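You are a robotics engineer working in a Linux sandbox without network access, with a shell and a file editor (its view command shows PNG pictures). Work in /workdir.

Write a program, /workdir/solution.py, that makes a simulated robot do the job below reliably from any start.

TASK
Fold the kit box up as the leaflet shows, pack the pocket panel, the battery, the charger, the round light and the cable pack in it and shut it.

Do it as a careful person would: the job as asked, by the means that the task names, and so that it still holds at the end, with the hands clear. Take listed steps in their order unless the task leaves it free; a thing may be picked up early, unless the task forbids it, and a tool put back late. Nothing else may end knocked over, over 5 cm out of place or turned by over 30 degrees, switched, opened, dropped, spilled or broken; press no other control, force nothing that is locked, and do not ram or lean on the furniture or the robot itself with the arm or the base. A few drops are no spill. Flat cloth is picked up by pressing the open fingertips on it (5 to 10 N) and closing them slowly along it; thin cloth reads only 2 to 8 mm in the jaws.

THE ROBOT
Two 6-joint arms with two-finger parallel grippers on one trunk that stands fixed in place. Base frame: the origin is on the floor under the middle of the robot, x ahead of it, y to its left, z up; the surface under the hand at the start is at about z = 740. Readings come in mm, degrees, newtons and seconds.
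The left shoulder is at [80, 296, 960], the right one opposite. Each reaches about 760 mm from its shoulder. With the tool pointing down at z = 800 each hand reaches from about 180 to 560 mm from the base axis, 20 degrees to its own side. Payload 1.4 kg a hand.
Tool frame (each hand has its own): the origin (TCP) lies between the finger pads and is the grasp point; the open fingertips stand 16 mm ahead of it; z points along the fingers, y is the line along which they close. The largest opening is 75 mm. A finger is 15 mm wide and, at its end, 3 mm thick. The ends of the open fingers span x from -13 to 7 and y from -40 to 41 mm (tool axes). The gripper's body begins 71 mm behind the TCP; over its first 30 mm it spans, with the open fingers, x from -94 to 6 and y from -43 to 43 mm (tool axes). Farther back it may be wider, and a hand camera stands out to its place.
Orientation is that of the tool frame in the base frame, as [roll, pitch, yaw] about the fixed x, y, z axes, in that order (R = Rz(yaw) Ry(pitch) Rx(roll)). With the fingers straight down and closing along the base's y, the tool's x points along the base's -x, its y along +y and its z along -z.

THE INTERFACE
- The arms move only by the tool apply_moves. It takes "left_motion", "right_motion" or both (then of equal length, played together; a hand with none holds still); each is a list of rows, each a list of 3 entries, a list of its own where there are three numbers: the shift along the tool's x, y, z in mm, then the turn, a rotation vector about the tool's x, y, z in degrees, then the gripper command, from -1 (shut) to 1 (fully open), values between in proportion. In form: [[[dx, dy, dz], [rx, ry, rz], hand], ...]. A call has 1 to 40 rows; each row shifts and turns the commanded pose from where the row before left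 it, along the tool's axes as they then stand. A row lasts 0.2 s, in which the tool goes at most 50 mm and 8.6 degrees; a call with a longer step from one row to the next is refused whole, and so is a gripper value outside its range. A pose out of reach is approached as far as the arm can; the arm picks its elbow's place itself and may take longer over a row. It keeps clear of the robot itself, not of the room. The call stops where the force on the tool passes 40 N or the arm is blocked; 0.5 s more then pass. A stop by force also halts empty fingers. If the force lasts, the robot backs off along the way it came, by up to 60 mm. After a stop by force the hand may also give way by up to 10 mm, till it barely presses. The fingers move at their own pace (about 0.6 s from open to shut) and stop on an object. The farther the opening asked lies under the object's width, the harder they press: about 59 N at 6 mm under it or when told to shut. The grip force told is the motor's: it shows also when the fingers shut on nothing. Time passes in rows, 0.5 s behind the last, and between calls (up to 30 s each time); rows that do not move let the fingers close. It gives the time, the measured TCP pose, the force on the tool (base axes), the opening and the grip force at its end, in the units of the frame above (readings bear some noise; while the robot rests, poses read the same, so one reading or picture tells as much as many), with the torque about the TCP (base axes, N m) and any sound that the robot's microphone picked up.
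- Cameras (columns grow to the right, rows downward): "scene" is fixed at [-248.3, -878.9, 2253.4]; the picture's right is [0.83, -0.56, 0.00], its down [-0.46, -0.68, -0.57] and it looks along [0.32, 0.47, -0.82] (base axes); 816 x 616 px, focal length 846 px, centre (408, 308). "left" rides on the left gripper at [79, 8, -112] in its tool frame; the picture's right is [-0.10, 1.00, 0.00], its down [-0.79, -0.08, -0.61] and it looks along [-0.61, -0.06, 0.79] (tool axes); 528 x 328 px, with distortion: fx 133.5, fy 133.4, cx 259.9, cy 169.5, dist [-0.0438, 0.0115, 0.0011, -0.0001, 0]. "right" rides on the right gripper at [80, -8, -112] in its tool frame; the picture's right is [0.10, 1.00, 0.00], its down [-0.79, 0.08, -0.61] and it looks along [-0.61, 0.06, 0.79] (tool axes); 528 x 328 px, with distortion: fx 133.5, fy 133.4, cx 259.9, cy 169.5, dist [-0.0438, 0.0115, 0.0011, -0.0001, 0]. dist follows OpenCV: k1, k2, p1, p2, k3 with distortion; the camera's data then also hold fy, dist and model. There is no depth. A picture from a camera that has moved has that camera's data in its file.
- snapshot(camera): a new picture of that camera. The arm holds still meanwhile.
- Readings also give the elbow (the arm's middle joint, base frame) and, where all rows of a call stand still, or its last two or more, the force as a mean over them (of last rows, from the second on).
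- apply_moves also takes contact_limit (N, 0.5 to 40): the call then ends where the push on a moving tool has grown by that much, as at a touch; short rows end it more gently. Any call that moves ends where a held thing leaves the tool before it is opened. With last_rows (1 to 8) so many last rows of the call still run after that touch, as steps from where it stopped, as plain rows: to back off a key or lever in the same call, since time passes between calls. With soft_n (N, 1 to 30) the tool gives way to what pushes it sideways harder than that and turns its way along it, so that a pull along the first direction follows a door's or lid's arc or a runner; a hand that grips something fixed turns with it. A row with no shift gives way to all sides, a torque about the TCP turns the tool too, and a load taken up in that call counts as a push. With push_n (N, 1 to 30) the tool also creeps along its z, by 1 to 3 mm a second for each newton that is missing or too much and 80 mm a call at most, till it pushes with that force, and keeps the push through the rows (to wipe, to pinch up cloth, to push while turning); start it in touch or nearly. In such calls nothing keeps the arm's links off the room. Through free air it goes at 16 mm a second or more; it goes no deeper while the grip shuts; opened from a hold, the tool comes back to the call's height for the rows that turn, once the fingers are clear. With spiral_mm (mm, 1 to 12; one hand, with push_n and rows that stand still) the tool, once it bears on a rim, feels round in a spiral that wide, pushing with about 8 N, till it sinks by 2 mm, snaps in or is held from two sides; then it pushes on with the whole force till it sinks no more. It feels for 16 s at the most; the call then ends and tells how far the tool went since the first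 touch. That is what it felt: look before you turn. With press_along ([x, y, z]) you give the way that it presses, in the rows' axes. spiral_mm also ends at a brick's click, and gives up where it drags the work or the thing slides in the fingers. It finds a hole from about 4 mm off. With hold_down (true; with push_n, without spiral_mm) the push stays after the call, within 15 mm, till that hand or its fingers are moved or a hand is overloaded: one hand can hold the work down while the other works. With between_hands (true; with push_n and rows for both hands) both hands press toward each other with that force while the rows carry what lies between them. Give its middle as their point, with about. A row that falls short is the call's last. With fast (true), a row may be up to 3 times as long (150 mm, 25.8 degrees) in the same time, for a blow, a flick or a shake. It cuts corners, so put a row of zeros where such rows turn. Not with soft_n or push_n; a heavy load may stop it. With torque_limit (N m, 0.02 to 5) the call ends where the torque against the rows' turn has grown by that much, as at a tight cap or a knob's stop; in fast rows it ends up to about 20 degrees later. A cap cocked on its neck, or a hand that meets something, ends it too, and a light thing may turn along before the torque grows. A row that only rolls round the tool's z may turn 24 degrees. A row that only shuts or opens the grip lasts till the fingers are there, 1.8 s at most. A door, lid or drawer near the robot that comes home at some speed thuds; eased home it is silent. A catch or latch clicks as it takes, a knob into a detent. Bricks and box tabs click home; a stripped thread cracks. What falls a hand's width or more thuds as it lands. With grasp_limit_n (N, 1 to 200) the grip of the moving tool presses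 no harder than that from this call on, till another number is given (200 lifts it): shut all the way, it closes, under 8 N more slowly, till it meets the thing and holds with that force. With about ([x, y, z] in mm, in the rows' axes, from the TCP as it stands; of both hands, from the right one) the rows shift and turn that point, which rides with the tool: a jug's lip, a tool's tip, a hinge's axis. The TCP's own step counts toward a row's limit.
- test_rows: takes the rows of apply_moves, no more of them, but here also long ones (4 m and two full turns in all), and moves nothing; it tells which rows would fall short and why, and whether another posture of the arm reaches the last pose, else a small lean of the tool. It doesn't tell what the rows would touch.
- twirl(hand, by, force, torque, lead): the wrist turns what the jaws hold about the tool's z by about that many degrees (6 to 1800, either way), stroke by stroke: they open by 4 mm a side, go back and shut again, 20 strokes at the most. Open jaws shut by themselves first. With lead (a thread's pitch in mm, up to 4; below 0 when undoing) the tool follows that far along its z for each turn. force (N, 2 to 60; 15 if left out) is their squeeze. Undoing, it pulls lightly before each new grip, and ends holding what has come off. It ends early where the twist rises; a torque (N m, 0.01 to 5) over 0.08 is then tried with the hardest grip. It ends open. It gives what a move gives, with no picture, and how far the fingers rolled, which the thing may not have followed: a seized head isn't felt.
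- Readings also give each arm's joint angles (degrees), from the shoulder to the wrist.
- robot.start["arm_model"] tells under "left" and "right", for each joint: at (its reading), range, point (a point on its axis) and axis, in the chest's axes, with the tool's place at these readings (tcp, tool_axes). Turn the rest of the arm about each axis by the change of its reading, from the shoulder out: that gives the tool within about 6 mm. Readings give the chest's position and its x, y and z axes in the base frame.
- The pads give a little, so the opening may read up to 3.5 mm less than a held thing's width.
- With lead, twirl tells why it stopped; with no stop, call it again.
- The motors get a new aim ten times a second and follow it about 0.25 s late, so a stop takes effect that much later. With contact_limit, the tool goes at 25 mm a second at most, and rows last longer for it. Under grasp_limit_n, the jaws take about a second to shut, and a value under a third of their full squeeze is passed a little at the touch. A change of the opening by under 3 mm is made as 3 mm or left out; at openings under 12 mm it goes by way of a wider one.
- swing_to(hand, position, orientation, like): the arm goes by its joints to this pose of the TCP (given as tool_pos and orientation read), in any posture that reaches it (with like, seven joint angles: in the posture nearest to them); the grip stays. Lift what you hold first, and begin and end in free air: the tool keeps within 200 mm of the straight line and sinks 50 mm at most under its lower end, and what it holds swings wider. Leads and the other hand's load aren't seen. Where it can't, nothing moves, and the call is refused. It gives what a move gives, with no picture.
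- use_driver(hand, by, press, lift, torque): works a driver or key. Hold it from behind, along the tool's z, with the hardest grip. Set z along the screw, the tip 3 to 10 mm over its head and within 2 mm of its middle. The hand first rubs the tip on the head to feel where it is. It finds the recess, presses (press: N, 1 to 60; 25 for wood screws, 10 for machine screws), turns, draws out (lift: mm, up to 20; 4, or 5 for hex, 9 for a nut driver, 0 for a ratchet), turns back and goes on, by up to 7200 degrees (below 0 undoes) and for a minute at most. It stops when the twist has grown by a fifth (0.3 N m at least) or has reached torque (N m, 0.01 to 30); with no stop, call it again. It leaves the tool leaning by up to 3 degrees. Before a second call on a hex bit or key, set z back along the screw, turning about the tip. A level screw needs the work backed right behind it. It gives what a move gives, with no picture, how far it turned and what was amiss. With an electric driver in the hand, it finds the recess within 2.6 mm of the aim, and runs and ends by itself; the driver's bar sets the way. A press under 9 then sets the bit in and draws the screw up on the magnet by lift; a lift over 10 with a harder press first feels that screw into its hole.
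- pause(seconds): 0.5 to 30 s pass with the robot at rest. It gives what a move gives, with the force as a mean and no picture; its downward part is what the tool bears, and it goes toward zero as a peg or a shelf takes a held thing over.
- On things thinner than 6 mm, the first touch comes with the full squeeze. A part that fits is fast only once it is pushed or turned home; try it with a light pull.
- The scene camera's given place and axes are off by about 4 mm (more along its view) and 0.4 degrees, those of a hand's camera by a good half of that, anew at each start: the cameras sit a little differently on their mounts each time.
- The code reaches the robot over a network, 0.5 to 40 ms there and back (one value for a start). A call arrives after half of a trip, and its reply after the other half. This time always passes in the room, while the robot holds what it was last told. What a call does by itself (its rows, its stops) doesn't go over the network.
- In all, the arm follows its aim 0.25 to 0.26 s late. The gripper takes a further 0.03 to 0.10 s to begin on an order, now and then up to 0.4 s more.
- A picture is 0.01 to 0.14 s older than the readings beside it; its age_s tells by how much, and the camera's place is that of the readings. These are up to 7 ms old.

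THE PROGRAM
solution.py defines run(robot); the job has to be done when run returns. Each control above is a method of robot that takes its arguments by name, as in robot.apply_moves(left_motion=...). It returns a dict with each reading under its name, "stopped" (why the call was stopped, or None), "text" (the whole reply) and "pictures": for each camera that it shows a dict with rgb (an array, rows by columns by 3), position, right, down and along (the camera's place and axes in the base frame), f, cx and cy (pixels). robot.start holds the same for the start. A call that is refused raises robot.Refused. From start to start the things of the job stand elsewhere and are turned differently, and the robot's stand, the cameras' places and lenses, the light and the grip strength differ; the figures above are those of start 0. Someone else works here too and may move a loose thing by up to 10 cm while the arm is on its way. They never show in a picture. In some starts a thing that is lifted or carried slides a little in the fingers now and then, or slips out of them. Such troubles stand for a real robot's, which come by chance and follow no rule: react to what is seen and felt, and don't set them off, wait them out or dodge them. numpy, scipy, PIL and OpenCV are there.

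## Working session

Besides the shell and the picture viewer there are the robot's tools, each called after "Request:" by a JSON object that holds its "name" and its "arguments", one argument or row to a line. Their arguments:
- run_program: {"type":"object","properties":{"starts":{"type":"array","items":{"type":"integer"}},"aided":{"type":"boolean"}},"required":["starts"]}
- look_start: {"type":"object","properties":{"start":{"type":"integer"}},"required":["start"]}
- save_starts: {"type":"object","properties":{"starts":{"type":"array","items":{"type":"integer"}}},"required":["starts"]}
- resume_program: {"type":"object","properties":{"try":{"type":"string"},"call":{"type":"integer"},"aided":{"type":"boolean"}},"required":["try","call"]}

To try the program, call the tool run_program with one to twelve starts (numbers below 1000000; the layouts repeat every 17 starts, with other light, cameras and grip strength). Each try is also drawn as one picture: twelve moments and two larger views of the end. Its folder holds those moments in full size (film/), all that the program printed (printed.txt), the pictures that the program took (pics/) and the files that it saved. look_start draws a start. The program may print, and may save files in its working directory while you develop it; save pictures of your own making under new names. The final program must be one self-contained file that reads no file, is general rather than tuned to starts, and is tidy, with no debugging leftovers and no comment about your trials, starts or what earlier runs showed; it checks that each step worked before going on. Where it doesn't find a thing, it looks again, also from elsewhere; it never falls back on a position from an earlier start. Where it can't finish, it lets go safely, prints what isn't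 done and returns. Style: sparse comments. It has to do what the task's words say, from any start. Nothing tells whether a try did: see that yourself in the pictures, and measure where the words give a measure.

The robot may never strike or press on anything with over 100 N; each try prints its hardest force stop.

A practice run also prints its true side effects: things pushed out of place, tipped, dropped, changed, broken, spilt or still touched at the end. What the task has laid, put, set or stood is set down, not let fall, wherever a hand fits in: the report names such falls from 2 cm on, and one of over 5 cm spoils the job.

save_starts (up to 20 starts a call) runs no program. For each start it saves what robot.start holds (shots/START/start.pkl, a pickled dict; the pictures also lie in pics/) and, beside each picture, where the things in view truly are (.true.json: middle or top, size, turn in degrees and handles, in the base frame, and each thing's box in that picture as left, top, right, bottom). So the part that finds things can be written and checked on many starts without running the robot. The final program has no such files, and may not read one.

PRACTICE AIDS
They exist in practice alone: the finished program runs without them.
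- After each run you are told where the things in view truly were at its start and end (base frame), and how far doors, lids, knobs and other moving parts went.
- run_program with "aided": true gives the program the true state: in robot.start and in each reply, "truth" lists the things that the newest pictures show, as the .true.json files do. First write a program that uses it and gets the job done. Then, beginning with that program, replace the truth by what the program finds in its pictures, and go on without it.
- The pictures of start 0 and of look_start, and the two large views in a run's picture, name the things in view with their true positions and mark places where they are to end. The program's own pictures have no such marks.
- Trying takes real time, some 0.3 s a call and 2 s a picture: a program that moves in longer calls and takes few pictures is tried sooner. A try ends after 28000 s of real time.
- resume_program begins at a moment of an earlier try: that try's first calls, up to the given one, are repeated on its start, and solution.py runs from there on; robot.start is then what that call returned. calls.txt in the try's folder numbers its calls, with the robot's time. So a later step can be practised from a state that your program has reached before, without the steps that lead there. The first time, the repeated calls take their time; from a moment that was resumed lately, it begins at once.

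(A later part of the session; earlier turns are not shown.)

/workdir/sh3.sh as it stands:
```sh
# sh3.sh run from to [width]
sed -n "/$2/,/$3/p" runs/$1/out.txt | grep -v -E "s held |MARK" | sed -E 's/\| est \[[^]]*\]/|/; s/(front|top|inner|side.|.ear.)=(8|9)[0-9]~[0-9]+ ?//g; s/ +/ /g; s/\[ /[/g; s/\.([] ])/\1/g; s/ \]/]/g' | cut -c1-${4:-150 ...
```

```bash
cd /workdir && cat src/ways.py src/job.py
```

```text
def grid(xs, ys):
    return np.array([(x, y, CARD + 1) for x in xs for y in ys], float)


BASE_SPOTS = grid((-60, -30, 0, 30, 60), (-60, -30, 0, 30, 60))
LID_SPOTS = grid((-60, -30, 0, 30, 60), (-275, -250, -225, -200))
BLANK_SPOTS = grid((-60, 0, 60), (-240, -180, -120, -60, 0, 60, 120, 180))
WALL_SPOTS = np.array([(x, 89, 56.5) for x in (-70, -30, 0, 30, 70)])
# Folded card springs back by more than a third: how far each panel is bent over, and for how many seconds.
OVERFOLD = {'side': (148, 9), 'fear': (150, 3), 'bear': (160, 8), 'wing': (158, 8), 'flap': (112, 6)}
# Bending a side over leaves its ears turned outward.
EAR_SPLAY = -12


def set_after(angle):
    return 0.63 * (angle - 12)


class Lift:
    """One way to raise a panel that lies on the table: places on its outer face, and a finger that pushes there."""
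    TILT, YIELD, PRY = 7, 18, (2, 6, 12, 20, 28)
    SEAT, OVERLAP = 10, 5.5  # the angle that prying leaves, and how far the fingertip then goes under the edge
    LENGTH, CHAIN, held = None, None, ()

    def __init__(self, world, name, along, flip, lean=0):
        parent, point, self.axis, outline = PANELS[name]
        self.name, self.flip, self.cost = name, flip, abs(lean) / 4
        self.out = np.cross(EZ, self.axis)
        self.hinge = point + along * abs(self.axis)
        reach = (outline - point[:2]) @ self.out[:2]
        self.length = self.LENGTH or reach.max()
        self.bent = {crease: world.fold(crease) for crease in self.CHAIN or [name]}
        edge = apply(posed(**self.bent)[[*self.bent][-1]], self.hinge + self.length * self.out) - self.hinge
        self.now = atan2d(edge[2], edge @ self.out) * (edge[2] > 7)
        self.width = np.ptp(outline[reach < 0.1] @ self.axis[:2])
        self.R = rot(-self.TILT * self.axis) @ rot(lean * self.out) @ np.array([-flip * self.axis, flip * self.out, -EZ]).T
        self.floor = 0.0
        self.spots = BASE_SPOTS if parent == 'base' else LID_SPOTS
        self.spot_costs = np.square((self.spots - self.hinge) @ self.axis / 50)
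        self.moving = [*self.bent] + [other for other in CREASES if PANELS[other][0] in self.bent]
        self.tag = f'{self.hinge[:2]} flip {self.flip} lean {lean}'  # DEV

    def place(self, angle, radius):
        return self.hinge + rot(self.axis * angle) @ (radius * self.out - CARD / 2 * EZ) + self.floor * EZ

    def torque(self, bend):
        """N mm with which the crease resists at so many degrees past its set."""
        return self.width * np.clip(bend / (self.YIELD + 0.6 * max(self.now - self.SEAT, 0)), 0, 1) * 1.62

    def finger(self, angle, beyond=0.0, inward=0.0, onward=0.0, overlap=0.0, opening=75):
        """The outer finger's inner face, so far beyond the panel's edge."""
        force = rot(self.axis * angle) @ (onward * EZ - inward * self.out)
        point = TIP + (0, self.flip * opening / 2, -overlap)
        return Station(self.place(angle, self.length + beyond), self.R, opening, force, point)

    def above(self, height):
        return self.finger(0.75 * self.now, 3 + height * np.tan(np.radians(self.TILT))).raised(height)

    def pry(self, angle, inward):
        return self.finger(angle, 0, inward, min(self.torque(angle) / self.length, 5.5))

    def bend(self, angle):
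        """The panel's edge rides on the finger's face, and later the finger's tip on the panel's face."""
        overlap, opening = np.interp(angle, (self.SEAT, 70), (self.OVERLAP, 12)), np.interp(angle, (45, 80), (75, 30))
        torque = self.torque(angle - max(self.SEAT, self.now)) * np.interp(angle, (60, 130), (1, 0.85))
        if self.name.startswith('side'):
            torque += np.interp(angle, (136, 148), (0, 280))  # its ears meet the blank
        elif self.name == 'flap':
            torque *= np.interp(angle, (75, 112), (1, 0.55))
        if angle + self.TILT >= 90:
            return self.finger(angle, -overlap, 0, torque / (self.length - overlap), 0, opening)
        return self.finger(angle, 0, np.interp(angle, (30, 80), (6.5, 0)), torque / self.length, overlap, opening)

    def sketch(self):
        return [self.above(25), self.above(0), self.pry(self.now, 9), self.bend(22), self.bend(45),
                self.bend(90), *self.ending()]

    def ending(self):
        return [self.bend(OVERFOLD[self.name[:4]][0])]

    def swept(self):
        return [{self.name: angle} for angle in (60, 90, 115, OVERFOLD[self.name[:4]][0])]


class Roll(Lift):
    """Raises the front wall, and with the inner finger rolls the inner wall down behind it."""
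    SEAT, YIELD, LENGTH, CHAIN = 3.2, 30, 111.5, ('front', 'top', 'inner')

    def __init__(self, *way):
        super().__init__(*way)
        self.moving += ['fear+', 'fear-']

    def place(self, angle, radius):
        return super().place(angle, radius - np.interp(angle, (10, 30), (0, 3.5)))

    def pry(self, angle, inward):
        return super().pry(angle, inward * np.interp(angle, (6, 20), (1, 0.7)))

    def roll(self, angle, force=7.0, front=90):
        """The inner finger's tip on the inner wall, which is bent by this angle from the front wall."""
        top = min(0.55 * angle, angle / 4 + 45)
        inner = posed(front=front, top=top, inner=angle - top)['inner']
        place = apply(inner, (self.hinge[0], 190, 0))
        opening = 93 - place[1] + np.interp(angle, (110, 135), (18, 0)) if angle >= 90 and front == 90 else 62
        R = rx(np.interp(angle, (15, 60, 110, 150), (0, 14, 14, 7))) @ self.R
        edge = opening / 2 + np.interp(angle, (60, 100), (3, 0))
        return Station(place, R, opening, inner[:3, 2] * force, TIP - EY * self.flip * edge)

    def behind(self, front, angle):
        """Stations that take the inner finger over the half-raised wall and up to its outer face."""
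        touch = self.roll(angle, 0, front - 10)
        return [touch.but(place=touch.place * (1, 1, 0) + (0, 30, 125)), touch.but(place=touch.place + (0, 30, 15)), touch]

    def sketch(self):
        if self.bent['front'] < 25:
            return super().sketch() + self.behind(43, 12)[:1]
        return self.behind(self.bent['front'], self.bent['top'] + self.bent['inner']) + self.ending()

    def clasp(self, height, opening, lift=0.0):
        """The outer finger against the front wall."""
        return Station((self.hinge[0], 93, height + self.floor), rx(self.TILT) @ self.R, opening, lift * EZ,
                       TIP + EY * self.flip * opening / 2)

    def pinch(self, height, down=0.0):
        return self.clasp(height, 10, -down).but(opening=0)

    def astride(self, height):
        return self.clasp(height, 10).but(opening=34)

    def ending(self):
        return [self.roll(30), self.roll(90), self.roll(130), self.clasp(8, 28)]

    def swept(self):
        return [dict(front=90, top=angle, inner=angle) for angle in (30, 45, 60)]


class Rear(Lift):
    """Raises the back wall and the lid together, by the lid's far end."""
    TILT, YIELD, PRY = 30, 30, (2, 6, 12, 20, 30, 42)
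    SEAT, OVERLAP, LENGTH, CHAIN = 5, 15, 227.7, ('back', 'lid')

    def place(self, angle, radius):
        return super().place(angle, radius - np.interp(angle, (10, 30, 100), (0, 2, 4)))

    def pry(self, angle, inward):
        return super().pry(angle, inward * np.interp(angle, (2, 12), (1, 0.5)))

    def bend(self, angle):
        onward = self.torque(angle) / self.length
        if angle + self.TILT >= 90:
            return self.finger(angle, -self.OVERLAP, 1, onward)
        return self.finger(angle, 0, 2, onward, self.OVERLAP)

    def sketch(self):
        return [self.above(45), self.above(0), self.pry(self.now, 9), *map(self.bend, (22, 45, 70, 106)),
                self.finger(45, 30)]

    def swept(self):
        return [dict(back=62, lid=52)]


class Shut:
    """One way to push the lid over with the shut fingertips, near its crease."""
    name, moving, RADIUS = 'lid', ['back', 'lid', 'flap', 'wing+', 'wing-'], 40
    held = ['front', 'top', 'inner', 'fear+', 'fear-']
    spots = WALL_SPOTS

    def __init__(self, world, along, flip, lean):
        self.back, self.lid, self.along, self.cost = world.fold('back'), world.fold('lid'), along, abs(lean) / 10
        self.R = ry(lean) @ rz(90 + 90 * flip) @ DOWN
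        self.spot_costs = np.square((self.spots[:, 0] - along) / 40)
        self.tag = f'{along} flip {flip} lean {lean}'  # DEV

    def push(self, back, lid, force=0.0, gap=0.0, drag=0.0):
        T = posed(back=back, lid=lid)['lid']
        R = rx(np.interp(back + lid, (45, 100, 170), (75, 40, 10))) @ self.R
        return Station(apply(T, (self.along, -144.5 - self.RADIUS, -2 - gap)), R, 0, T[:3, :3] @ (0, -drag, force))

    def sketch(self):
        return [self.push(self.back, self.lid, gap=20), self.push(70, self.lid, 3), self.push(90, 40, 4), self.push(90, 90, 8)]

    def swept(self):
        return [dict(back=90, lid=lid) for lid in (30, 45)]


class Tuck:
    """One way to push the lid's flap in behind the front wall with the shut fingertips."""

    def __init__(self, along, flip, lean):
        self.along, self.R, self.cost = along, rx(-55) @ ry(lean) @ rz(90 + 90 * flip) @ DOWN, abs(lean) / 10 + abs(along) / 30

    def push(self, back, lid, flap, force=0.0, gap=0.0):
        T = posed(back=back, lid=lid, flap=flap)['flap']
        return Station(apply(T, (self.along, -340, -2 - gap)), self.R, 0, force * rx(-back - lid) @ EY)

    def press(self, height, force=0.0):
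        return Station((self.along, 62, 57 + height), rx(25) @ self.R, 0, -force * EZ)

    def sketch(self):
        return [self.push(90, 66, 60, gap=45), self.push(88, 68, 113, 5), self.push(88, 79, 113, 5), self.press(45), self.press(0, 5)]


class Twist:
    """One way to take an ear from above and turn it in with the wrist, all the way or as a first stroke."""
    spots, held = BLANK_SPOTS, ()

    def __init__(self, world, name, now, flip, lean, skew, last):
        self.world, self.name, self.flip, self.lean = world, name, flip, lean
        self.now, self.first, self.last = now, now + skew, last
        self.sx, self.sy = np.sign(PANELS[name][1][:2])
        self.moving, self.cost = [name, PANELS[name][0]], abs(lean) / 10 + skew / 10 + 4 * (last < 140)
        self.spot_costs = shortfall(np.linalg.norm(self.spots - PANELS[name][1], axis=1), 220)
        self.tag = f'flip {flip} lean {lean} skew {skew} last {last}'  # DEV

    def grip(self, angle, opening):
        out = rz(self.sx * self.sy * angle) @ EY * self.sy
        R = np.array([self.flip * out, self.flip * np.cross(out, EZ), -EZ]).T @ ry(self.lean)
        return Station((self.sx * 101.5, self.sy * 88.3, 39) + out * (36 + 3 * self.flip), R, opening)

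    def astride(self):
        place = self.grip(self.now, 0).place
        return self.grip(self.first, 40).but(place=place + EX * self.sx * 45 * cosd(self.world.fold(self.moving[1])))

    def sketch(self):
        rest, final = set_after(self.last), OVERFOLD[self.name[:4]][0]
        second = Twist(self.world, self.name, rest, -self.flip, -self.lean, 15, final).sketch() if self.last < final else []
        turning = [self.grip(angle, 10) for angle in np.linspace(self.first, self.last, 3 if second else 6)]
        return [self.astride().raised(35), self.astride(), *turning, self.grip(rest, 36).raised(30), *second[1:8:3]]

    def swept(self):
        return [{self.name: angle} for angle in (60, 90, 120, 150)]


# x, y and the direction of its width for each item in the box as the robot faces it, with room for the fingers.
SLOTS = {'pocket panel': (29, -34, 90), 'battery': (-58, -33, 0), 'charger': (56, 35, 0),
         'round light': (-54, 39, 0), 'cable pack': (3, 35, 0)}


def slot(world, name):
    x, y, yaw = SLOTS[name]
    return frame(rz(180 * (world.box()[1, 1] < 0)), (0, -2, CARD)) @ frame(rz(yaw), (x, y, 0))


class Grip:
    """One way to hold an item."""

    def __init__(self, world, name, around, lean):
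        width, length, _ = ITEMS[name]
        self.slot, self.lean, self.width = slot(world, name), lean, length if around % 180 else width
        self.station = Station((0, 0, 4.5 + abs(lean) / 8), rz(around + 90) @ ry(lean) @ DOWN, 75)
        self.cost = abs(lean) / 9 + (self.width - width) / 15

    def sketch(self):
        return [self.station.but(opening=self.width + 4).raised(by).within(self.slot) for by in (0, 30, 70)]


def ways_for(world, name):
    flips, leans = (-1, 1), (0, -12, 12)
    if name in ITEMS:
        width, length, _ = ITEMS[name]
        arounds = range(0, 360, 30 if width == length else 90 if length < 62 else 180)
        return [Grip(world, name, *way) for way in product(arounds, (*leans, -24, 24))]
    if name == 'front':
        return [Roll(world, name, *way) for way in product((-15, 0, 15), flips)]
    if name == 'back':
        return [Rear(world, name, *way) for way in product((-30, 0, 30), flips, (*leans, -24, 24))]
    if name == 'lid':
        return [Shut(world, *way) for way in product((-30, 0, 30), flips, (0, -15, 15, -30, 30))]
    if 'ear' in name:
        lasts = [OVERFOLD[name[:4]][0]] + [last for last in (120, 80) if set_after(last) > world.fold(name) + 15]
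        return [Twist(world, name, world.fold(name), *way) for way in product(flips, (*leans, -22, 22), (0, 15), lasts)]
    alongs = {'side': (-70, -35, 0, 35, 70), 'flap': (-50, -25, 0, 25, 50), 'wing': (-48, -18, 12)}[name[:4]]
    return [Lift(world, name, *way) for way in product(alongs, flips, leans)]


HOLD_FORCE = 24.0
HOLD_TURNS, HOLD_TILTS = leanings((0, 15, 30, 42))
# Joints of the left arm for looking around; the right arm's are mirrored.
VIEWS = [(-25, 10, 100, 70, 0, 0), (-25, 5, 125, 30, 0, 0), (-20, 15, 115, 45, 15, -50), (5, 10, 110, 60, -20, -70),
         (0, 10, 110, 55, 15, 60), (25, 10, 100, 55, 0, 0)]
ASIDE = (72, 0, 100, 70, 0, -80)


def mirrored(q):
    return {'left': np.array(q, float), 'right': np.multiply(q, (-1.0, 1, 1, 1, -1, -1))}


def nearer_hand(pose):
    return HANDS[int(pose[1, 3] < 0)]


def item_points(name):
    corners = item_outline(name)
    rim = np.vstack(np.linspace(corners, np.roll(corners, 1, 0), 32 // len(corners), False))
    return np.vstack([rim * scale + EZ * ITEMS[name][2] * level for scale, level in ((1, 0.1), (1, 1), (0.5, 1))])


class Worker:
    """Keeps track of what is on the table; one hand works on the box while the other holds it down."""

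    def __init__(self, robot):
        self.world = World()
        self.arms = Arms(robot, self.world)
        self.leaflet, self.items, self.table_colours = np.zeros((0, 3)), {}, {}
        self.table_top = self.hand = self.hold = None
        self.finished = set()

    def things(self, without=()):
        items = [apply(T, item_points(name)) for name, T in self.items.items() if name not in without]
        return np.vstack([self.leaflet, *items])

    def obstacles(self, without=(), **folds):
        packed = [apply(self.world.box() @ slot(self.world, name), item_points(name))
                  for name in ITEMS if name in self.finished and name not in without]
        return np.vstack([self.things(without), card_points(self.world, without, **folds), *packed])

    def travel(self, goals, load=None):
        """Take the hands through free air to stations or joint angles. load: points that ride with the working hand."""
        arms = self.arms
        stations = {h: goal for h, goal in goals.items() if isinstance(goal, Station)}
        ends = {**goals, **{h: self.world.joints_for(h, s.pose()) for h, s in stations.items()}}
        openings = {**arms.opening, **{h: s.opening for h, s in stations.items()}}
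        if min(slack(q) for q in ends.values()) < -1:
            raise Failed('a place is out of reach')
        widths = {**openings, **({} if load is None else {self.hand: arms.width(self.hand)})}
        routes = find_routes(self.world, {h: arms.commanded(h) for h in HANDS}, ends, widths, self.obstacles(), {self.hand: load})
        if not arms.swing(routes, openings, 50 if load is None else 30):
            raise Failed('an arm was held up on its way')

    def move(self, paths, step=12.0, **options):
        if not self.arms.move(paths, step, **options):
            raise Failed('a hand was held up')

    def look_around(self):
        pictures = []
        for view in VIEWS:
            self.travel(mirrored(view))
            pictures += map(self.arms.picture, HANDS)
        self.travel(mirrored(ASIDE))
        return [self.arms.picture('scene')] + pictures

    def survey(self):
        for _ in range(3):
            pictures = self.look_around()
            world = calibrate(pictures)
            if not world:
                continue
            self.table_colours = {c: table_colour(world, [p for p in pictures if p.camera == c]) for c in (*HANDS, 'scene')}
            self.table_top, leaflet = find_surroundings(world, pictures, self.table_colours)
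            if leaflet is not None:
                self.world = self.arms.world = world
                self.leaflet, world.table_edge = leaflet, MAP[self.table_top][:, 0].min()
                return self.find_items(pictures, ITEMS)
        raise Failed('the flat box or the leaflet is not to be seen')

    def find_items(self, pictures, names):
        for name in names:
            pose = find_item(self.world, pictures, self.table_colours, name, self.table_top)
            if pose is not None:
                self.items[name] = pose

    def look(self, unsure=(), cameras=HANDS):
        """Bring the box's pose and folds up to date. Gives how far the box lies from where it was thought to."""
        before, pictures = self.world.box(), list(map(self.arms.picture, cameras))
        counts = self.world.update(pictures, unsure)
        self.note('look', counts, est=True)  # DEV
        shift, turn = gap(before, self.world.box())
        return shift + 3 * turn

    def approach(self, stations):
        """Take the hands to stations given in the box's frame, or else to rest, and see where the box is."""
        self.travel({**REST, **{hand: s.within(self.world.box()) for hand, s in stations.items()}})
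        if self.look() > 15:
            raise Failed('the box has moved')

    def choose(self, name):
        """The cost of the best plan for a fold, its hand and way, and a station that holds the box down meanwhile."""
        ways = ways_for(self.world, name)
        box, spots = self.world.box(), ways[0].spots
        stations = stack([stack(way.sketch()) for way in ways]).within(box)
        holds = Station(spots[:, None, None] + np.outer((0, 70), EZ), HOLD_TURNS[:, None], 0,
                        np.outer((-HOLD_FORCE, 0), EZ)).within(box)
        standing, best = self.obstacles(ways[0].moving), (np.inf,)
        swept = np.unique(np.vstack([self.obstacles(ways[0].held, **folds) for folds in [{}] + ways[0].swept()]), axis=0)
        for hand in HANDS:
            costs, balls = hardship(self.world, hand, stations, standing)
            costs = costs.max(1) + [way.cost for way in ways]
            if costs.min() > min(best[0], 50):
                continue
            held, hold_balls = hardship(self.world, OTHER[hand], holds, swept)
            held = held.max(-1) + np.square(HOLD_TILTS / 40) + shortfall(holds.place[..., 0, 0] - self.world.table_edge, 80)
            for i in np.argsort(costs)[:10]:
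                least = costs[i] + held + ways[i].spot_costs[:, None]
                for spot, turn in zip(*np.unravel_index(np.argsort(least, None)[:1500], least.shape)):
                    if least[spot, turn] > best[0] - 0.2:
                        break
                    total = least[spot, turn] + 2 * shortfall(room_between(hold_balls[spot, turn, :, None], balls[i]).min(), 45)
                    if total < best[0]:
                        best = total, hand, ways[i], Station(spots[spot], HOLD_TURNS[turn], 0)
                        ways[i].more = np.array([costs[i], held[spot, turn], HOLD_TILTS[turn], *spots[spot, :2]])  # DEV
        return best

    def prepare(self, plan):
        """Bring one hand to the start of its way and hold the box down with the other."""
        cost, self.hand, way, hold = plan
        print('PLAN', way.name, self.hand, way.tag, 'cost', round(cost, 1), way.more)  # DEV
        holder = OTHER[self.hand]
        self.approach({self.hand: way.sketch()[0], holder: hold.raised(70)})
        hold = hold.within(self.world.box())
        self.move({holder: [hold.raised(12), hold.raised(4), hold, hold.but(force=-8 * EZ)]}, step=25)
        self.hold = hold.but(place=hold.place + self.arms.miss(holder))
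        self.note('hold', self.arms.miss(holder))  # DEV
        if abs(self.arms.miss(holder)[2]) > 9:
            raise Failed('the holding hand does not bear on the card')
        return way

    def work(self, *stations, step=8.0, hold_force=HOLD_FORCE, **options):
        """Pass stations given in the box's frame. Gives how far off the last one the tool ends."""
        box = self.world.box()
        paths = {self.hand: [s.within(box) for s in stations]}
        if self.hold:
            paths[OTHER[self.hand]] = [self.hold.but(force=(*-0.8 * s.force[:2], -hold_force)) for s in paths[self.hand]]
        self.move(paths, step, yielding=True, **options)
        return self.arms.miss(self.hand) @ box[:3, :3]

    def withdraw(self, height=75):
        """Ease off and lift both hands clear of the walls."""
        paths = {}
        for hand in HANDS:
            aim = self.arms.aim(hand)
            rise = max(TABLE + height - aim.place[2], 0)
            while rise > 0 and slack(self.world.joints_for(hand, aim.raised(rise).pose())) < 0:
                rise = max(rise - 5, 0)
            paths[hand] = [aim.raised(0), aim.raised(rise / 8), aim.raised(rise)]
        self.hold = None
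        self.world.loosen(3, 1, 1)
        self.move(paths, step=25)

    def let_go(self):
        """After a mishap: stop pressing where the hands now stand, loosen their grip and lift them."""
        for _ in range(3):
            paths = {}
            for hand in HANDS:
                T, width = self.arms.pose(hand), self.arms.width(hand)
                grips = width > self.arms.opening[hand] + 1
                paths[hand] = [Station(apply(T, TIP), T[:3, :3], min(width + 20 * grips, 75))] * 3
            try:
                self.move(paths, grasp_limit_n=200)
                return self.withdraw(85)
            except Failed:
                self.arms.wait(0.5)
```

```bash
cd /workdir && cat src/fold.py src/pack.py src/dev.py src/logr.py; cat tmp/lib.py
```

```text
class Folder(Mover):
    def push_edge(self, way, *stations, step=8.0):
        miss = self.work(*stations, step=step)
        self.note('edge', miss)  # DEV
        if miss @ way.out < -12:
            raise Failed('the finger slipped over the edge')

    def pry(self, way):
        """Work a flat panel's edge off the table by friction until the fingertip fits under it."""
        finger = way.finger
        way.floor = self.work(*map(way.above, (12, 4, 0)), finger(0, 3, 0, -8), step=14)[2]
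        self.note('down', round(way.floor, 1))  # DEV
        if way.floor < -2:
            way.floor += self.work(finger(0, 3, 0, -8))[2]
            self.note('down', round(way.floor, 1))  # DEV
        self.push_edge(way, finger(0, 2, 2, -2), finger(0, 0, 9, -1.5), finger(0, 0, 9, -1), *[way.pry(angle, 9) for angle in (2, 5, 8)])
        self.push_edge(way, finger(3, 0, 6), finger(2), finger(2, 2), finger(0, 2, 0, -4), finger(0, 2, 0, -4),
                       finger(0, 0, 8, -2), finger(0, 0, 8, -1), *[way.pry(angle, 8.5) for angle in way.PRY])
        self.work(way.pry(way.PRY[-2], 7), finger(way.SEAT + 5, 0, 4, 1), finger(way.SEAT, 0, 1), finger(way.SEAT, 4),
                  finger(way.SEAT, 4, overlap=way.OVERLAP))
        self.note('rel')  # DEV

    def lift_edge(self, way):
        """Get the outer finger under a panel's edge and raise it half-way."""
        for crease, angle in way.bent.items():
            self.world.expect(crease, angle, 10)
        if way.now:
            self.work(way.above(10), way.finger(0.75 * way.now, 6), way.finger(0.9 * way.now, 6, overlap=way.OVERLAP))
        else:
            self.pry(way)
        first = way.now or way.SEAT
        self.push_edge(way, *map(way.bend, [first, first] + [angle for angle in (15, 22, 30, 45) if angle > first]), step=6)

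    def fold_flat(self, way):
        """Raise a panel, and bend it so far over that it springs back to upright."""
        most, seconds = OVERFOLD[way.name[:4]]
        self.lift_edge(way)
        miss = self.work(*[way.bend(angle) for angle in (*np.linspace(max(55, way.now + 10), most - 12, 8), most)], step=10)
        self.note('over', miss)  # DEV
        station = way.bend(most)
        for _ in range(round(seconds / 1.5)):
            ahead = miss @ unit(station.force)
            station = station.but(force=unit(station.force) * np.clip(0.88 * np.linalg.norm(station.force) - 0.7 * ahead, 3, 14))
            miss = self.work(*[station] * 5)
            self.note('held', round(ahead, 1), station.force)  # DEV
        back = [way.bend(most - by) for by in (6, 14, 24, 38)]
        self.work(*[s.but(force=s.force * share) for s, share in zip(back, (0.4, 0.2, 0, 0))],
                  way.finger(set_after(most), -8, opening=55), way.finger(set_after(most) - 25, -2, opening=60), step=10)
        self.world.expect(way.name, set_after(most) + 2, 6)
        for ear in way.moving[1:]:
            self.world.expect(ear, EAR_SPLAY, 3)

    def fold_ear(self, way):
        rest = set_after(way.last)
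        miss = self.work(way.astride().raised(20), way.astride(), step=12, hold_force=12)
        self.note('astride', miss)  # DEV
        if miss[2] > 7:
            raise Failed('a finger came down on the ear')
        miss = self.work(*[way.grip(way.first, 0)] * 3, *[way.grip(a, 0) for a in np.linspace(way.first, way.last, 8)],
                         step=20, hold_force=14)
        self.note('ear', miss, self.arms.width(self.hand))  # DEV
        if self.arms.width(self.hand) < 0.8:
            raise Failed('the ear is not between the fingers')
        self.arms.wait(OVERFOLD[way.name[:4]][1])
        self.work(*[way.grip(a, 0) for a in np.linspace(way.last, rest, 4)[1:]], *[way.grip(rest, 36)] * 3, step=20, hold_force=12)
        self.world.expect(way.name, rest, 5)

    def fold_front(self, way):
        """Raise the front wall, roll the inner wall over the ears, and press its tabs into their slots."""
        front, bent = way.bent['front'], way.bent['top'] + way.bent['inner']
        if front < 25:
            self.lift_edge(way)
            miss = self.work(*[way.bend(angle) for angle in (55, 65, 75, 85, 95, 105)], step=12)
            self.note('up', miss)  # DEV
            self.work(way.finger(90, -10, 0, 1.5, 0, 40), way.finger(70, -6, opening=60), way.finger(45, 0, opening=60),
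                      way.finger(45, 0, opening=60).raised(35), step=15)
            front, bent = 43, 12
        self.work(*way.behind(front, bent), step=15)
        self.note('behind')  # DEV
        for crease, angle in zip(way.CHAIN, (49, 48, 15)):
            self.world.expect(crease, angle, 15)
        miss = self.work(*[way.roll(bent, 3.3, angle) for angle in np.linspace(front + 12, 90, 4)],
                         *map(way.roll, np.linspace(bent + 25, max(90, bent + 25), 4)), step=12)
        self.note('roll90', miss)  # DEV
        down = [way.roll(angle) for angle in (105, 120, 135, 148)]
        miss = self.work(*[s.but(force=s.force * (1, 0, 1) - pull * EY) for s, pull in zip(down, (1, 2, 3, 3))], step=6)
        self.note('roll148', miss)  # DEV
        self.work(way.clasp(8, 28, -10), *[way.pinch(8)] * 6, step=4)
        self.note('squeezed')  # DEV
        self.seat_tabs(way)
        self.finished.add('front')
        for name in ('front', 'top', 'inner', 'side+', 'side-', 'fear+', 'fear-'):
            self.world.expect(name, 90, 1)

    def seat_tabs(self, way):
        """Stroke the inner wall down in a light grip, then press on its top, till the tabs have clicked."""
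        self.arms.heard, top = '', Station((way.hinge[0], 85, 57 + way.floor), way.R, 0)
        for _ in range(3):
            self.work(way.astride(15), *[way.astride(15)] * 2, step=15)
            self.work(*[way.pinch(15)] * 8, *[way.pinch(13, 24)] * 3, grasp_limit_n=8)
            self.note('stroked')  # DEV
            self.work(*[way.astride(10)] * 3, way.astride(72), *[top.raised(15)] * 2, top.raised(3), top,
                      *[top.but(force=-22 * EZ)] * 3, top, top.raised(15), step=15, hold_force=20, grasp_limit_n=200)
            self.note('pressed')  # DEV
            if 'click' in self.arms.heard:
                return
            self.work(*[way.astride(72)] * 3)
        raise Failed('the tabs did not click into their slots')

    def fold_back(self, way):
        """Bring the back wall upright; left alone, it sinks back half-way with the lid."""
        self.lift_edge(way)
        miss = self.work(*map(way.bend, np.linspace(max(60, way.now + 10), 106, 4)), step=15)
        self.note('100', miss)  # DEV
        self.arms.wait(6)
        self.work(*[way.bend(angle).but(force=0 * EZ) for angle in (85, 70, 55)], way.finger(50, 15), way.finger(45, 30), step=15)
        self.world.expect('back', 37, 5)
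        self.world.expect('lid', 10, 5)

    def fold_lid(self, way):
        """Push the lid over till its wings are between the walls, tuck its flap in and press it level."""
        pusher, tucker, box = self.hand, OTHER[self.hand], self.world.box()
        tucks = [Tuck(*tuck) for tuck in product((-30, 0, 30), (-1, 1), (0, -15, 15, -30, 30))]
        costs = hardship(self.world, tucker, stack([stack(tuck.sketch()) for tuck in tucks]).within(box), self.leaflet)[0]
        tuck = tucks[np.argmin(costs.max(1) + [tuck.cost for tuck in tucks])]
        rising = [way.push(way.back + t * (90 - way.back), way.lid + t * 5, t * 4.5) for t in np.linspace(0, 1, 5)]
        miss = self.work(*rising, way.push(90, max(30, way.lid), 4.5), way.push(90, 50, 4), way.push(90, 50, 4, drag=-2), hold_force=18)
        self.note('50', miss)  # DEV
        up, self.hold = self.hold.raised(8), None
        self.move({tucker: [up.raised(-8), up, up.but(place=up.place + 50 * box[:3, 1])]})
        self.move({tucker: [tuck.push(90, 66, 60, gap=45).within(box)]}, 25)
        self.work(way.push(90, 66, 3.5))
        self.world.expect('back', 89, 2)
        self.world.expect('lid', 63, 5)
        self.world.loosen(4, 1)
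        self.look(['lid'])
        lid, flap, box = self.world.fold('lid'), self.world.fold('flap'), self.world.box()
        if lid < 50:
            raise Failed('a wing of the lid is caught on a wall')
        self.move({tucker: [tuck.push(90, lid, flap, gap=12).within(box), tuck.push(90, lid, flap, 0.5).within(box)]}, 8)
        steps = ((89, 68, 80, 2.5, 3.5), (89, 68, 97, 4, 3.5), (88, 69, 113, 5.5, 3.5), (88, 74, 113, 5.5, 4),
                 (88, 79, 113, 5.5, 5), (88, 80, 95, 1, 4))
        self.move({tucker: [tuck.push(*step[:4]).within(box) for step in steps],
                   pusher: [way.push(90, lid, push, drag=force / 3).within(box) for _, lid, _, force, push in steps]}, 4)
        self.note('tucked', self.arms.miss(tucker), self.arms.miss(pusher))  # DEV
        free = tuck.push(88, 80, 90, gap=14)
        self.move({tucker: [free.within(box), free.raised(35).within(box)],
                   pusher: [way.push(90, 80).within(box), way.push(90, 78, gap=30).within(box)]})
        self.move({tucker: [s.within(box) for s in (tuck.press(45), tuck.press(25, 1), tuck.press(0, 2))]}, 8)
        self.note('pressed', self.arms.miss(tucker))  # DEV
        self.move({tucker: [tuck.press(45).within(box)]})
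        for name, angle, spread in (('back', 88, 2), ('lid', 92, 4), ('flap', 88, 3)):
            self.world.expect(name, angle, spread)


SQUEEZE = 30.0


class Packer(Folder):
    def check_packed(self, name):
        """An item is packed when it lies near its slot, clear of where the lid's wings and flap come down."""
        pose = inv(self.world.box()) @ self.items[name]
        x, y, _ = apply(pose, item_outline(name)).T
        if abs(x).max() < 90 and y.min() > -88 and y.max() < 75 and gap(pose, slot(self.world, name))[0] < 12:
            self.finished.add(name)
            del self.items[name]

    def sight(self, hand, name, near, reach, floor=None):
        """Where this hand's camera shows an item within reach of a place, or None."""
        if floor is None:
            floor = CARD * (abs(apply(inv(self.world.box()), near)[:2]).max() < 100)
        area = self.table_top & (np.linalg.norm((MAP - near)[..., :2], axis=-1) < reach)
        pose = find_item(self.world, [self.arms.picture(hand)], self.table_colours, name, area, floor, near)
        self.note('sight', None if pose is None else np.r_[pose[:3, 3], atan2d(pose[1, 0], pose[0, 0])], self.arms.robot.item(name))  # DEV
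        return pose

    def seek(self, name):
        self.items.pop(name, None)
        self.find_items(self.look_around(), [name])
        if name not in self.items:
            raise Failed(f'the {name} is not to be seen')

    def choose_grip(self, name, pose):
        """The cost of the best way to pack an item, its hand, and its grip as it takes and as it leaves the item."""
        grips, plans = ways_for(self.world, name), []
        pairs = [[a.cost if (a.lean, a.width) == (b.lean, b.width) else np.inf for b in grips] for a in grips]
        taking = stack([stack([grip.station, grip.station.raised(50)]) for grip in grips]).within(pose)
        leaving = stack([stack(grip.sketch()) for grip in grips]).within(self.world.box())
        for hand in HANDS:
            taken = hardship(self.world, hand, taking, self.obstacles([name]), spare=6)[0].max(1)
            left = hardship(self.world, hand, leaving, self.obstacles(ITEMS), spare=6)[0].max(1)
            total = taken[:, None] + left + pairs + 4 * (hand != nearer_hand(pose))
            i, j = np.unravel_index(total.argmin(), total.shape)
            plans.append((total.min(), hand, grips[i], grips[j], left.min()))
        return min(plans, key=lambda plan: plan[0])

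    def draw_nearer(self, name):
        """Drag an item under the shut fingertips to where it can be taken."""
        pose, points, (turns, tilts) = self.items[name], self.obstacles([name]), leanings((0, 15, 25, 35, 45))
        tree, hand, plans = cKDTree(points), nearer_hand(pose), []
        touch = Station(apply(pose, ITEMS[name][2] * EZ), turns, 0)
        for heading, far in product(range(0, 360, 30), (40, 80, 120)):
            shift = rz(heading) @ EX * far
            trail = apply(pose, item_points(name)) + np.linspace(0.3 * shift, shift, 6)[:, None]
            if tree.query(trail)[0].min() > 8 and trail[..., 0].min() > self.world.table_edge + 10:
                costs = np.max([hardship(self.world, hand, touch.but(place=touch.place + by), points)[0]
                                for by in (30 * EZ, 0, shift)], 0) + tilts / 20
                later = self.choose_grip(name, frame(None, 0.85 * shift) @ pose)[0]
                plans.append((costs.min() + min(later, 30 + later / 100) + far / 100, turns[costs.argmin()], shift))
        cost, R, shift = min(plans, key=lambda plan: plan[0], default=(np.inf, None, None))
        print('DRAG', hand, round(cost, 1), shift)  # DEV
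        if cost > 60:
            raise Failed(f'the {name} is out of reach')
        self.hand, touch = hand, touch.but(R=R)
        self.travel({hand: touch.raised(30), OTHER[hand]: REST[OTHER[hand]]})
        seen = self.sight(hand, name, pose[:3, 3], 40)
        touch = touch.but(place=apply(pose if seen is None else seen, ITEMS[name][2] * EZ))
        self.move({hand: [touch.raised(6), touch, touch.but(force=-4 * EZ)]}, 8)
        touch = touch.but(place=touch.place + self.arms.miss(hand), force=2.5 * unit(shift) - 5 * EZ)
        self.note('touch', self.arms.miss(hand))  # DEV
        end = touch.but(place=touch.place + shift)
        self.move({hand: [touch, end, end.raised(0), end.raised(45)]}, 8)
        self.items[name] = frame(None, shift) @ pose

    def take(self, name, grip):
        """Pick an item up. False if it is not where it was thought to be."""
        hand, pose = self.hand, self.items[name]
        self.travel({**REST, hand: grip.raised(50).within(pose)})
        seen = self.sight(hand, name, self.items.pop(name)[:3, 3], 140)
        if seen is None:
            return False
        like = np.arange(0, 360, 1 if ITEMS[name][0] == ITEMS[name][1] else 180)
        seen = min(seen @ frame(rz(like)), key=lambda T: gap(T, pose)[1])
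        if np.max(np.divide(gap(seen, pose), (20, 12))) > 1:
            self.items[name] = seen
            return False
        around = grip.within(seen)
        self.move({hand: [around.raised(40), around.raised(20), around, around]}, 10)
        self.note('around', self.arms.miss(hand))  # DEV
        if self.arms.miss(hand)[2] > 7:
            raise Failed(f'a finger came down on the {name}')
        shut = around.but(opening=0)
        self.move({hand: [shut] * 6 + [shut.raised(8), shut.raised(35)]}, grasp_limit_n=SQUEEZE)
        self.note('lifted', self.arms.miss(hand))  # DEV
        if self.arms.width(hand) < 10:
            raise Failed(f'the {name} is not in the hand')
        return True

    def stow(self, name, grip):
        hand, grip, place = self.hand, grip.but(opening=0), slot(self.world, name)
        self.travel({hand: grip.raised(70).within(self.world.box() @ place)}, apply(inv(grip.pose()), item_points(name)))
        self.world.loosen(1, 0.3)
        if self.look() > 15:
            return self.stow(name, grip)
        held = self.arms.pose(hand) @ inv(grip.pose())
        seen = self.sight(hand, name, held[:3, 3], 50, held[2, 3] - TABLE)
        if seen is not None:
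            along = unit(np.cross(grip.R[:, 1], EZ))
            slid = np.clip(apply(inv(held), seen[:3, 3]) @ along, -30, 30)
            print('slid', round(slid, 1))  # DEV
            grip = grip.but(place=grip.place - along * slid * (abs(slid) > 3))
        down = grip.within(self.world.box() @ place)
        self.move({hand: [down.raised(66), down.raised(24)]}, 14)
        miss = self.arms.miss(hand)
        down = down.but(place=down.place - np.clip(miss, -5, 5))
        self.move({hand: [down.raised(22), down.raised(4), down, down.but(force=-3 * EZ)]}, 6)
        self.note('laid', miss, self.arms.miss(hand))  # DEV
        down = down.raised(max(self.arms.miss(hand)[2] - 1, 0)).but(opening=self.arms.width(hand) + 8)
        self.move({hand: [down] * 5 + [down.raised(20), down.raised(70), *[down.raised(70).but(opening=75)] * 2]}, grasp_limit_n=200)
        seen = self.sight(hand, name, down.place, 60)
        if seen is not None:
            self.items[name] = seen


import base64, zlib, traceback
def _note(j, tag, *more, est=False):
    r = j.arms.robot; a = j.arms; w = j.world; extra = ''
    if est:
        extra = f"| est {w.x[World.BOX][[0, 1, 5]]} " + ' '.join(f"{n}={w.fold(n):.0f}~{np.sqrt(w.P[68 + i, 68 + i]):.0f}" for i, n in enumerate(CREASES) if abs(w.fold(n)) > 1.5)
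    elif j.hand: extra = f"F {a.force(j.hand) @ w.box()[:3, :3]} w{a.width(j.hand):.0f}"
    print(f"{a.reply['clock']:.0f}s", tag, *more, r.state(), extra, *[f'[{k}]' for k in ('click', 'thud', 'crack') if k in a.reply['text']])
Worker.note = _note
Top = globals().get('Job', globals().get('Packer', Folder))
class Dev(Top):
    def __init__(s, robot):
        super().__init__(robot); s.r = robot; s.marks = {}
        if STATE:
            d = pickle.loads(zlib.decompress(base64.b64decode(STATE)))
            un = lambda v: Station(**v['ST']) if isinstance(v, dict) and 'ST' in v else v
            s.world.x, s.world.P, s.arms.command, s.arms.opening, s.arms.settled, robot.n = d[:6]
            s.arms.station = {h: un(v) for h, v in d[6].items()}; s.world.table_edge = MAP[d[7]['table_top']][:, 0].min()
            vars(s).update({k: un(v) for k, v in d[7].items()})
    def mark(s, name):
        en = lambda v: {'ST': vars(v)} if isinstance(v, Station) else v
        d = (s.world.x, s.world.P, s.arms.command, s.arms.opening, s.arms.settled, s.r.n, {h: en(v) for h, v in s.arms.station.items()},
             {k: en(v) for k, v in vars(s).items() if k not in ('world', 'arms', 'r', 'marks')})
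        s.marks[name] = (s.r.n, base64.b64encode(zlib.compress(pickle.dumps(d))).decode())
        print('MARK', name, s.r.n)
    def truebox(s):
        b = s.r.truth['kit box']; return np.array([*b['centre'][:2], 0, 0, 0, wrap(b['yaw'] + 180)])
    def truecal(s):
        w = s.world
        s.travel(REST)
        w.reset(World.BOX, s.truebox(), [.3, .3, 0, 0, 0, .3])
        s.look('scene')
        c = apply(w.box(), (0, -75, 0))
        for side, pitch, roll, z in [(0, 0, 0, 130), (25, -20, 80, 90), (0, -30, -80, 90), (30, 10, -60, 60), (-15, 0, 70, 60), (0, -35, 0, 60)]:
            goals = {}
            for h in HANDS:
                k = SIDE[h]; p = c + w.box()[:3, 1] * np.sign(w.box()[1, 1]) * k * 170 + (0, 0, z)
                q = ik(h, frame(rz(atan2d(p[1] - 300 * k, p[0] - 60)) @ ry(pitch) @ rx(-k * side) @ rz(-k * roll) @ DOWN, p))
                if slack(q) > 5: goals[h] = q
            if goals: s.travel(goals); print([w.absorb(s.arms.picture(h)) for h in goals], end=' ')
        s.mark('cal')
    def snap(s, *cams):
        for c in cams or ('scene', 'left', 'right'): s.arms.picture(c)
def run(robot):
    import sys; keep = sys.stdout; sys.stdout = open('out.txt', 'w')
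    robot = Logged(robot); d = Dev(robot)
    try: main(d)
    except Failed as e: print('FAILED', e, [f.name for f in traceback.extract_tb(e.__traceback__)][2:])
    except Exception: print(traceback.format_exc()[-700:])
    finally: robot.save(); pickle.dump(d.marks, open('marks.pkl', 'wb')); sys.stdout.close(); sys.stdout = keep


import pickle, time
np.set_printoptions(precision=1, suppress=True, linewidth=200)
class Logged:
    def __init__(s, robot):
        s.r = robot; s.start = robot.start; s.Refused = robot.Refused
        s.log = [('start', {}, s.strip(robot.start))]; s.n = 0; s.t0 = time.time()
        s.truth = {t['name']: t for t in robot.start.get('truth', [])}; s.fresh = set(s.truth)
    def strip(s, r):
        r = dict(r); r['pictures'] = {k: {a: b for a, b in v.items() if a != 'rgb'} for k, v in r.get('pictures', {}).items()}
        return r
    def __getattr__(s, name):
        def f(**kw):
            r = getattr(s.r, name)(**kw); s.n += 1
            s.log.append((name, kw, s.strip(r)))
            s.fresh = set()
            for t in r.get('truth', []): s.truth[t['name']] = t; s.fresh.add(t['name'])
            return r
        return f
    def save(s):
        pickle.dump(s.log, open('log.pkl', 'wb')); print('real', round(time.time() - s.t0), 'cpu', round(time.process_time()))
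    def state(s):
        if not s.truth: return ''
        b = s.truth['kit box']
        return f"#{s.n} b{b['centre'][0]:.0f},{b['centre'][1]:.0f},{wrap(b['yaw'] + 180):.0f}{' TILT%d' % b['tilt'] if b['tilt'] else ''} " + ' '.join(''.join(w[0] for w in n.split()[2:]).replace('bw','BW').replace('fw','FW') + f"={s.truth[n]['now']:.0f}" for n in sorted(s.truth) if 'now' in s.truth[n] and s.changed(n))
    def item(s, n):
        t = s.truth.get(n) if n in s.fresh else None
        return f"true {t['centre']} {t['yaw']}{' TILT%d' % t['tilt'] if t['tilt'] else ''}" if t else ''
    told = {}
    def changed(s, n):
        if abs(s.truth[n]['now'] - s.told.get(n, 0)) < 1.3: return False
        s.told[n] = s.truth[n]['now']; return True
import pickle,glob,json,sys,os,time
for f in ['kin','box','est','see','ctl','plan','ways','job','move','fold','pack','top']:
    if os.path.exists(f'/workdir/src/{f}.py'): exec(compile(open(f'/workdir/src/{f}.py').read(),f'/workdir/src/{f}.py','exec'))
np.set_printoptions(precision=1,suppress=True,linewidth=200)
def truth(s):
    t=json.load(open(glob.glob(f'/workdir/shots/{s}/pics/*scene.true.json')[0]))
    return {x['name']:x for x in t['things']}
def start(s): return pickle.load(open(f'/workdir/shots/{s}/start.pkl','rb'))
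def truebox(s):
    b=truth(s)['kit box'];return frame(rz(b['yaw']+180),(*b['centre'][:2],740))
class FakeRobot:
    """ideal arms, no pictures"""
    Refused=RuntimeError
    def __init__(s,st):
        s.start=start(st);s.T={h:read_pose(s.start,h) for h in HANDS};s.w={h:75 for h in HANDS};s.log=[(0,0,{})];s.n=0;s.t=0
    def reply(s):
        r={'heard':'click','text':'','stopped':None,'clock':s.t}
        for h in HANDS:
            r[h+'_tool_pos']=s.T[h][:3,3];r[h+'_orientation']=Rotation.from_matrix(s.T[h][:3,:3]).as_euler('xyz',degrees=True);r[h+'_grip_width']=s.w[h];r[h+'_ft_force']=[0,0,0]
        return r
    def item(s,n): return ''
    def pause(s,seconds): s.t+=seconds;return s.reply()
    def apply_moves(s,fast=False,**k):
        n=0
        for h in HANDS:
            for d,r,g in k.get(h+'_motion',[]):
                assert np.linalg.norm(d)<=50*(1+2*fast) and np.linalg.norm(r)<=8.6*(1+2*fast),(d,r)
                s.T[h]=s.T[h]@frame(rot(r),d);s.w[h]=(g+1)*37.5;n=len(k[h+'_motion'])
        s.t+=n*.2+.5;s.n+=1
        return s.reply()
def fake(cls,x,y,yaw):
    j=cls(FakeRobot(3));j.world.x[World.BOX]=x,y,0,0,0,yaw
    j.look=lambda *a,**k:0;j.mark=lambda n:0;j.note=lambda *a,**k:0;j.arms.miss=lambda h:np.zeros(3)
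    return j
def survey(s):
    out,tr=pickle.load(open(glob.glob(f'/workdir/runs/05[01]_start{s+17}/survey.pkl')[0],'rb'))
    return [Picture(*o[:3]) for o in out]
def sheet(ims,cols,out='tmp/m.png'):
    H=max(i.shape[0] for i in ims);W=max(i.shape[1] for i in ims)
    o=np.zeros((H*((len(ims)+cols-1)//cols),W*cols,3),'u1')
    for k,i in enumerate(ims): o[k//cols*H:k//cols*H+i.shape[0],k%cols*W:k%cols*W+i.shape[1]]=np.clip(i,0,255)
    cv2.imwrite(out,o[...,::-1])
def surveyed(s):
    P=survey(s);P=[P[-1]]+P[:2]+P[3:13];w=World();w.x,w.P=pickle.load(open('/workdir/tmp/worlds.pkl','rb'))[s];return w,P
def picfiles(run):
    log=pickle.load(open(f'/workdir/runs/{run}/log.pkl','rb'));fs=sorted(glob.glob(f'/workdir/runs/{run}/pics/*.png'))
    snaps=[i for i,l in enumerate(log) if l[0]=='snapshot'];fs=[f for f in fs if not os.path.basename(f).startswith('000')]
    return dict(zip(snaps[::-1],fs[::-1]))
```

```bash
cd /workdir && sh sh3.sh 058_start51 "PLAN front" "FAILED" 170 | head -70
```

```text
PLAN front left [-15 91.5] flip 1 lean 0 cost 0.8 [0.4 0.3 15 0 -60]
335s look [167, 152] #140 b377,-6,-29 | side+=79~1 
338s hold [-3.1 -2.3 -0.6] #141 b377,-6,-29 F [0 -0.9 0.2] w75
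340s down 0.3 #142 b377,-6,-29 F [-1.6 0.4 8.2] w75
342s edge [-0.5 -1.1 -2.4] #143 b377,-6,-29 FW=4 iw=2 wt=3 F [-0.2 7.9 -1.5] w75
346s edge [1.2 -1.7 -2.9] #144 b377,-6,-29 FW=16 iw=12 wt=13 F [0.3 6.8 0.9] w75
349s rel #145 b377,-6,-29 FW=3 iw=1 wt=1 F [-1.1 0.4 0.5] w75
353s edge [-0.2 1.9 -1.7] #146 b377,-7,-29 FW=29 iw=14 wt=15 F [-0.2 5 1] w75
356s up [0.1 4.3 -1] #147 b377,-7,-29 FW=91 iw=11 lfe=92 rfe=95 rs=88 F [-3.8 4.9 -0.1] w31
362s behind #149 b377,-7,-29 FW=44 iw=1 rfe=85 wt=1 F [3.1 1.9 -0.1] w63
366s roll90 [-0.1 0.2 0.7] #150 b377,-7,-29 FW=90 iw=52 lfe=95 rfe=91 wt=38 F [-0.9 0.3 5.6] w63
369s roll148 [-0.2 -2.1 14.3] #151 b377,-7,-29 iw=108 lfe=91 wt=27 F [2.8 4.1 22.2] w28
373s squeezed #152 b377,-7,-29 iw=122 wt=57 F [-1.6 -1.2 17.5] w8
379s stroked #154 b377,-7,-29 iw=120 wt=60 F [-2.7 0.1 12.7] w9
385s pressed #155 b376,-8,-29 FW=50 iw=74 lfe=85 rfe=87 rs=89 wt=32 F [0.7 0.4 -0.9] w0
394s stroked #158 b376,-8,-29 FW=26 iw=127 lfe=90 rfe=90 rs=88 wt=46 F [-1.5 -0.5 12] w0
400s pressed #159 b376,-8,-29 FW=21 iw=74 lfe=85 rfe=85 wt=30 F [-0.8 1 -2.2] w0
408s stroked #162 b376,-8,-29 wt=29 F [-0.5 0.5 12.7] w0
415s pressed #163 b376,-8,-29 iw=67 wt=27 F [0 0.4 -0.9] w0
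Trying again, as the tabs did not click into their slots.
route left False 0 0 [405 79 841]
route cost 10.3
423s look [255, 222, 178] #170 b376,-8,-29 | front=20~1 top=42~6 inner=53~6 bear+=79~1 
PLAN front left [-15 91.5] flip 1 lean 0 cost 0.7 [0.4 0.2 15 0 -60]
433s look [318, 141] #173 b376,-8,-29 ls=84 | front=20~1 top=35~5 inner=59~4 
436s hold [-3.3 -1.7 -0.1] #174 b376,-8,-29 F [0.4 -0.3 0.6] w74
440s edge [1.4 -4.2 1.3] #176 b376,-8,-29 F [-0.7 1.1 0.1] w48
443s up [-0.6 -7.4 1.2] #177 b376,-8,-29 F [-1.1 0.9 0.7] w29
449s behind #179 b376,-8,-29 F [-0.1 0.2 0.1] w60
453s roll90 [5.1 0.1 -4.3] #180 b376,-8,-29 F [-1.8 -0 1] w64
455s roll148 [4 -11.3 0.2] #181 b376,-8,-29 F [-0.9 0.1 0.7] w30
458s squeezed #182 b376,-8,-29 F [2.3 -0.3 0.1] w0
465s stroked #184 b376,-9,-29 iw=66 F [-1.8 -0.2 11.9] w0
471s pressed #185 b376,-9,-29 F [0.6 -0 -1.8] w0
479s stroked #188 b376,-9,-29 F [-1.4 0.9 11.7] w0
486s pressed #189 b376,-9,-29 F [1.3 0.1 -1.7] w0
494s stroked #192 b376,-9,-29 F [2.2 0.2 12.7] w0
500s pressed #193 b376,-9,-29 F [3.9 0.2 -0.3] w0
Trying again, as the tabs did not click into their slots.
route left False 0 2 [404 74 841]
route cost 7.4
508s look [243, 222, 177] #200 b376,-9,-29 | front=19~1 top=41~6 inner=51~6 
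PLAN front left [-15 91.5] flip 1 lean 0 cost 0.7 [0.3 0.2 15 0 -60]
516s look [309, 141] #203 b376,-9,-29 | front=20~1 top=31~5 inner=60~4 
519s hold [-1.7 0.5 -0.2] #204 b375,-9,-29 F [-3.2 -0.8 -0.1] w75
523s edge [2.4 -4.6 0.2] #206 b375,-10,-29 F [0.1 -0.3 1.6] w50
525s up [2.3 -8.5 1.4] #207 b375,-10,-29 F [-3.5 -0.6 -1.2] w30
532s behind #209 b375,-10,-29 F [3.1 0.7 -0.6] w63
536s roll90 [5.5 -0.9 -3.1] #210 b375,-10,-29 F [-5.1 1.1 -0.4] w63
538s roll148 [3.7 -13.7 -0.2] #211 b375,-10,-29 F [-1.2 -0.5 0.9] w31
541s squeezed #212 b375,-10,-29 F [2.5 0.7 -0.1] w0
547s stroked #214 b375,-10,-29 F [-2.2 0.7 12.4] w0
554s pressed #215 b375,-10,-29 F [1.4 -0.7 0.3] w0
562s stroked #218 b375,-10,-29 F [-2.2 0.9 12.1] w0
569s pressed #219 b375,-10,-29 F [-0.6 0 -0.9] w0
577s stroked #222 b375,-10,-29 F [-0 -0.1 13.1] w0
584s pressed #223 b375,-10,-29 F [-0.8 -0.1 -1.3] w0
Trying again, as the tabs did not click into their slots.
route cost 6.3
592s look [240, 223, 175] #230 b375,-9,-29 | front=19~1 top=40~6 inner=52~6 bear+=79~1 
PLAN front left [-15 91.5] flip 1 lean 0 cost 0.6 [0.3 0.2 15 0 -60]
600s look [310, 140] #233 b375,-9,-29 | front=20~1 top=32~5 inner=59~4 bear+=79~1 
603s hold [-3.4 0.1 -0.1] #234 b375,-9,-29 F [-2.3 -0.5 -0.1] w75
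606s edge [2.5 -6.5 2] #236 b374,-10,-29 F [0 0.1 1.1] w51
609s up [1 -8.5 2] #237 b374,-10,-29 F [-3.8 1.4 -0.7] w30
615s behind #239 b374,-10,-29 F [2.4 0.3 0.3] w63
619s roll90 [6.6 -2.1 -4.3] #240 b374,-10,-29 F [0.1 0.9 0.6] w63
622s roll148 [4.8 -14.6 0.4] #241 b374,-10,-29 F [0.4 0 0.4] w30
624s squeezed #242 b374,-10,-29 F [-1.3 -0.3 0.2] w0
631s stroked #244 b374,-10,-29 wt=26 F [1.4 -0.2 13.1] w0
```

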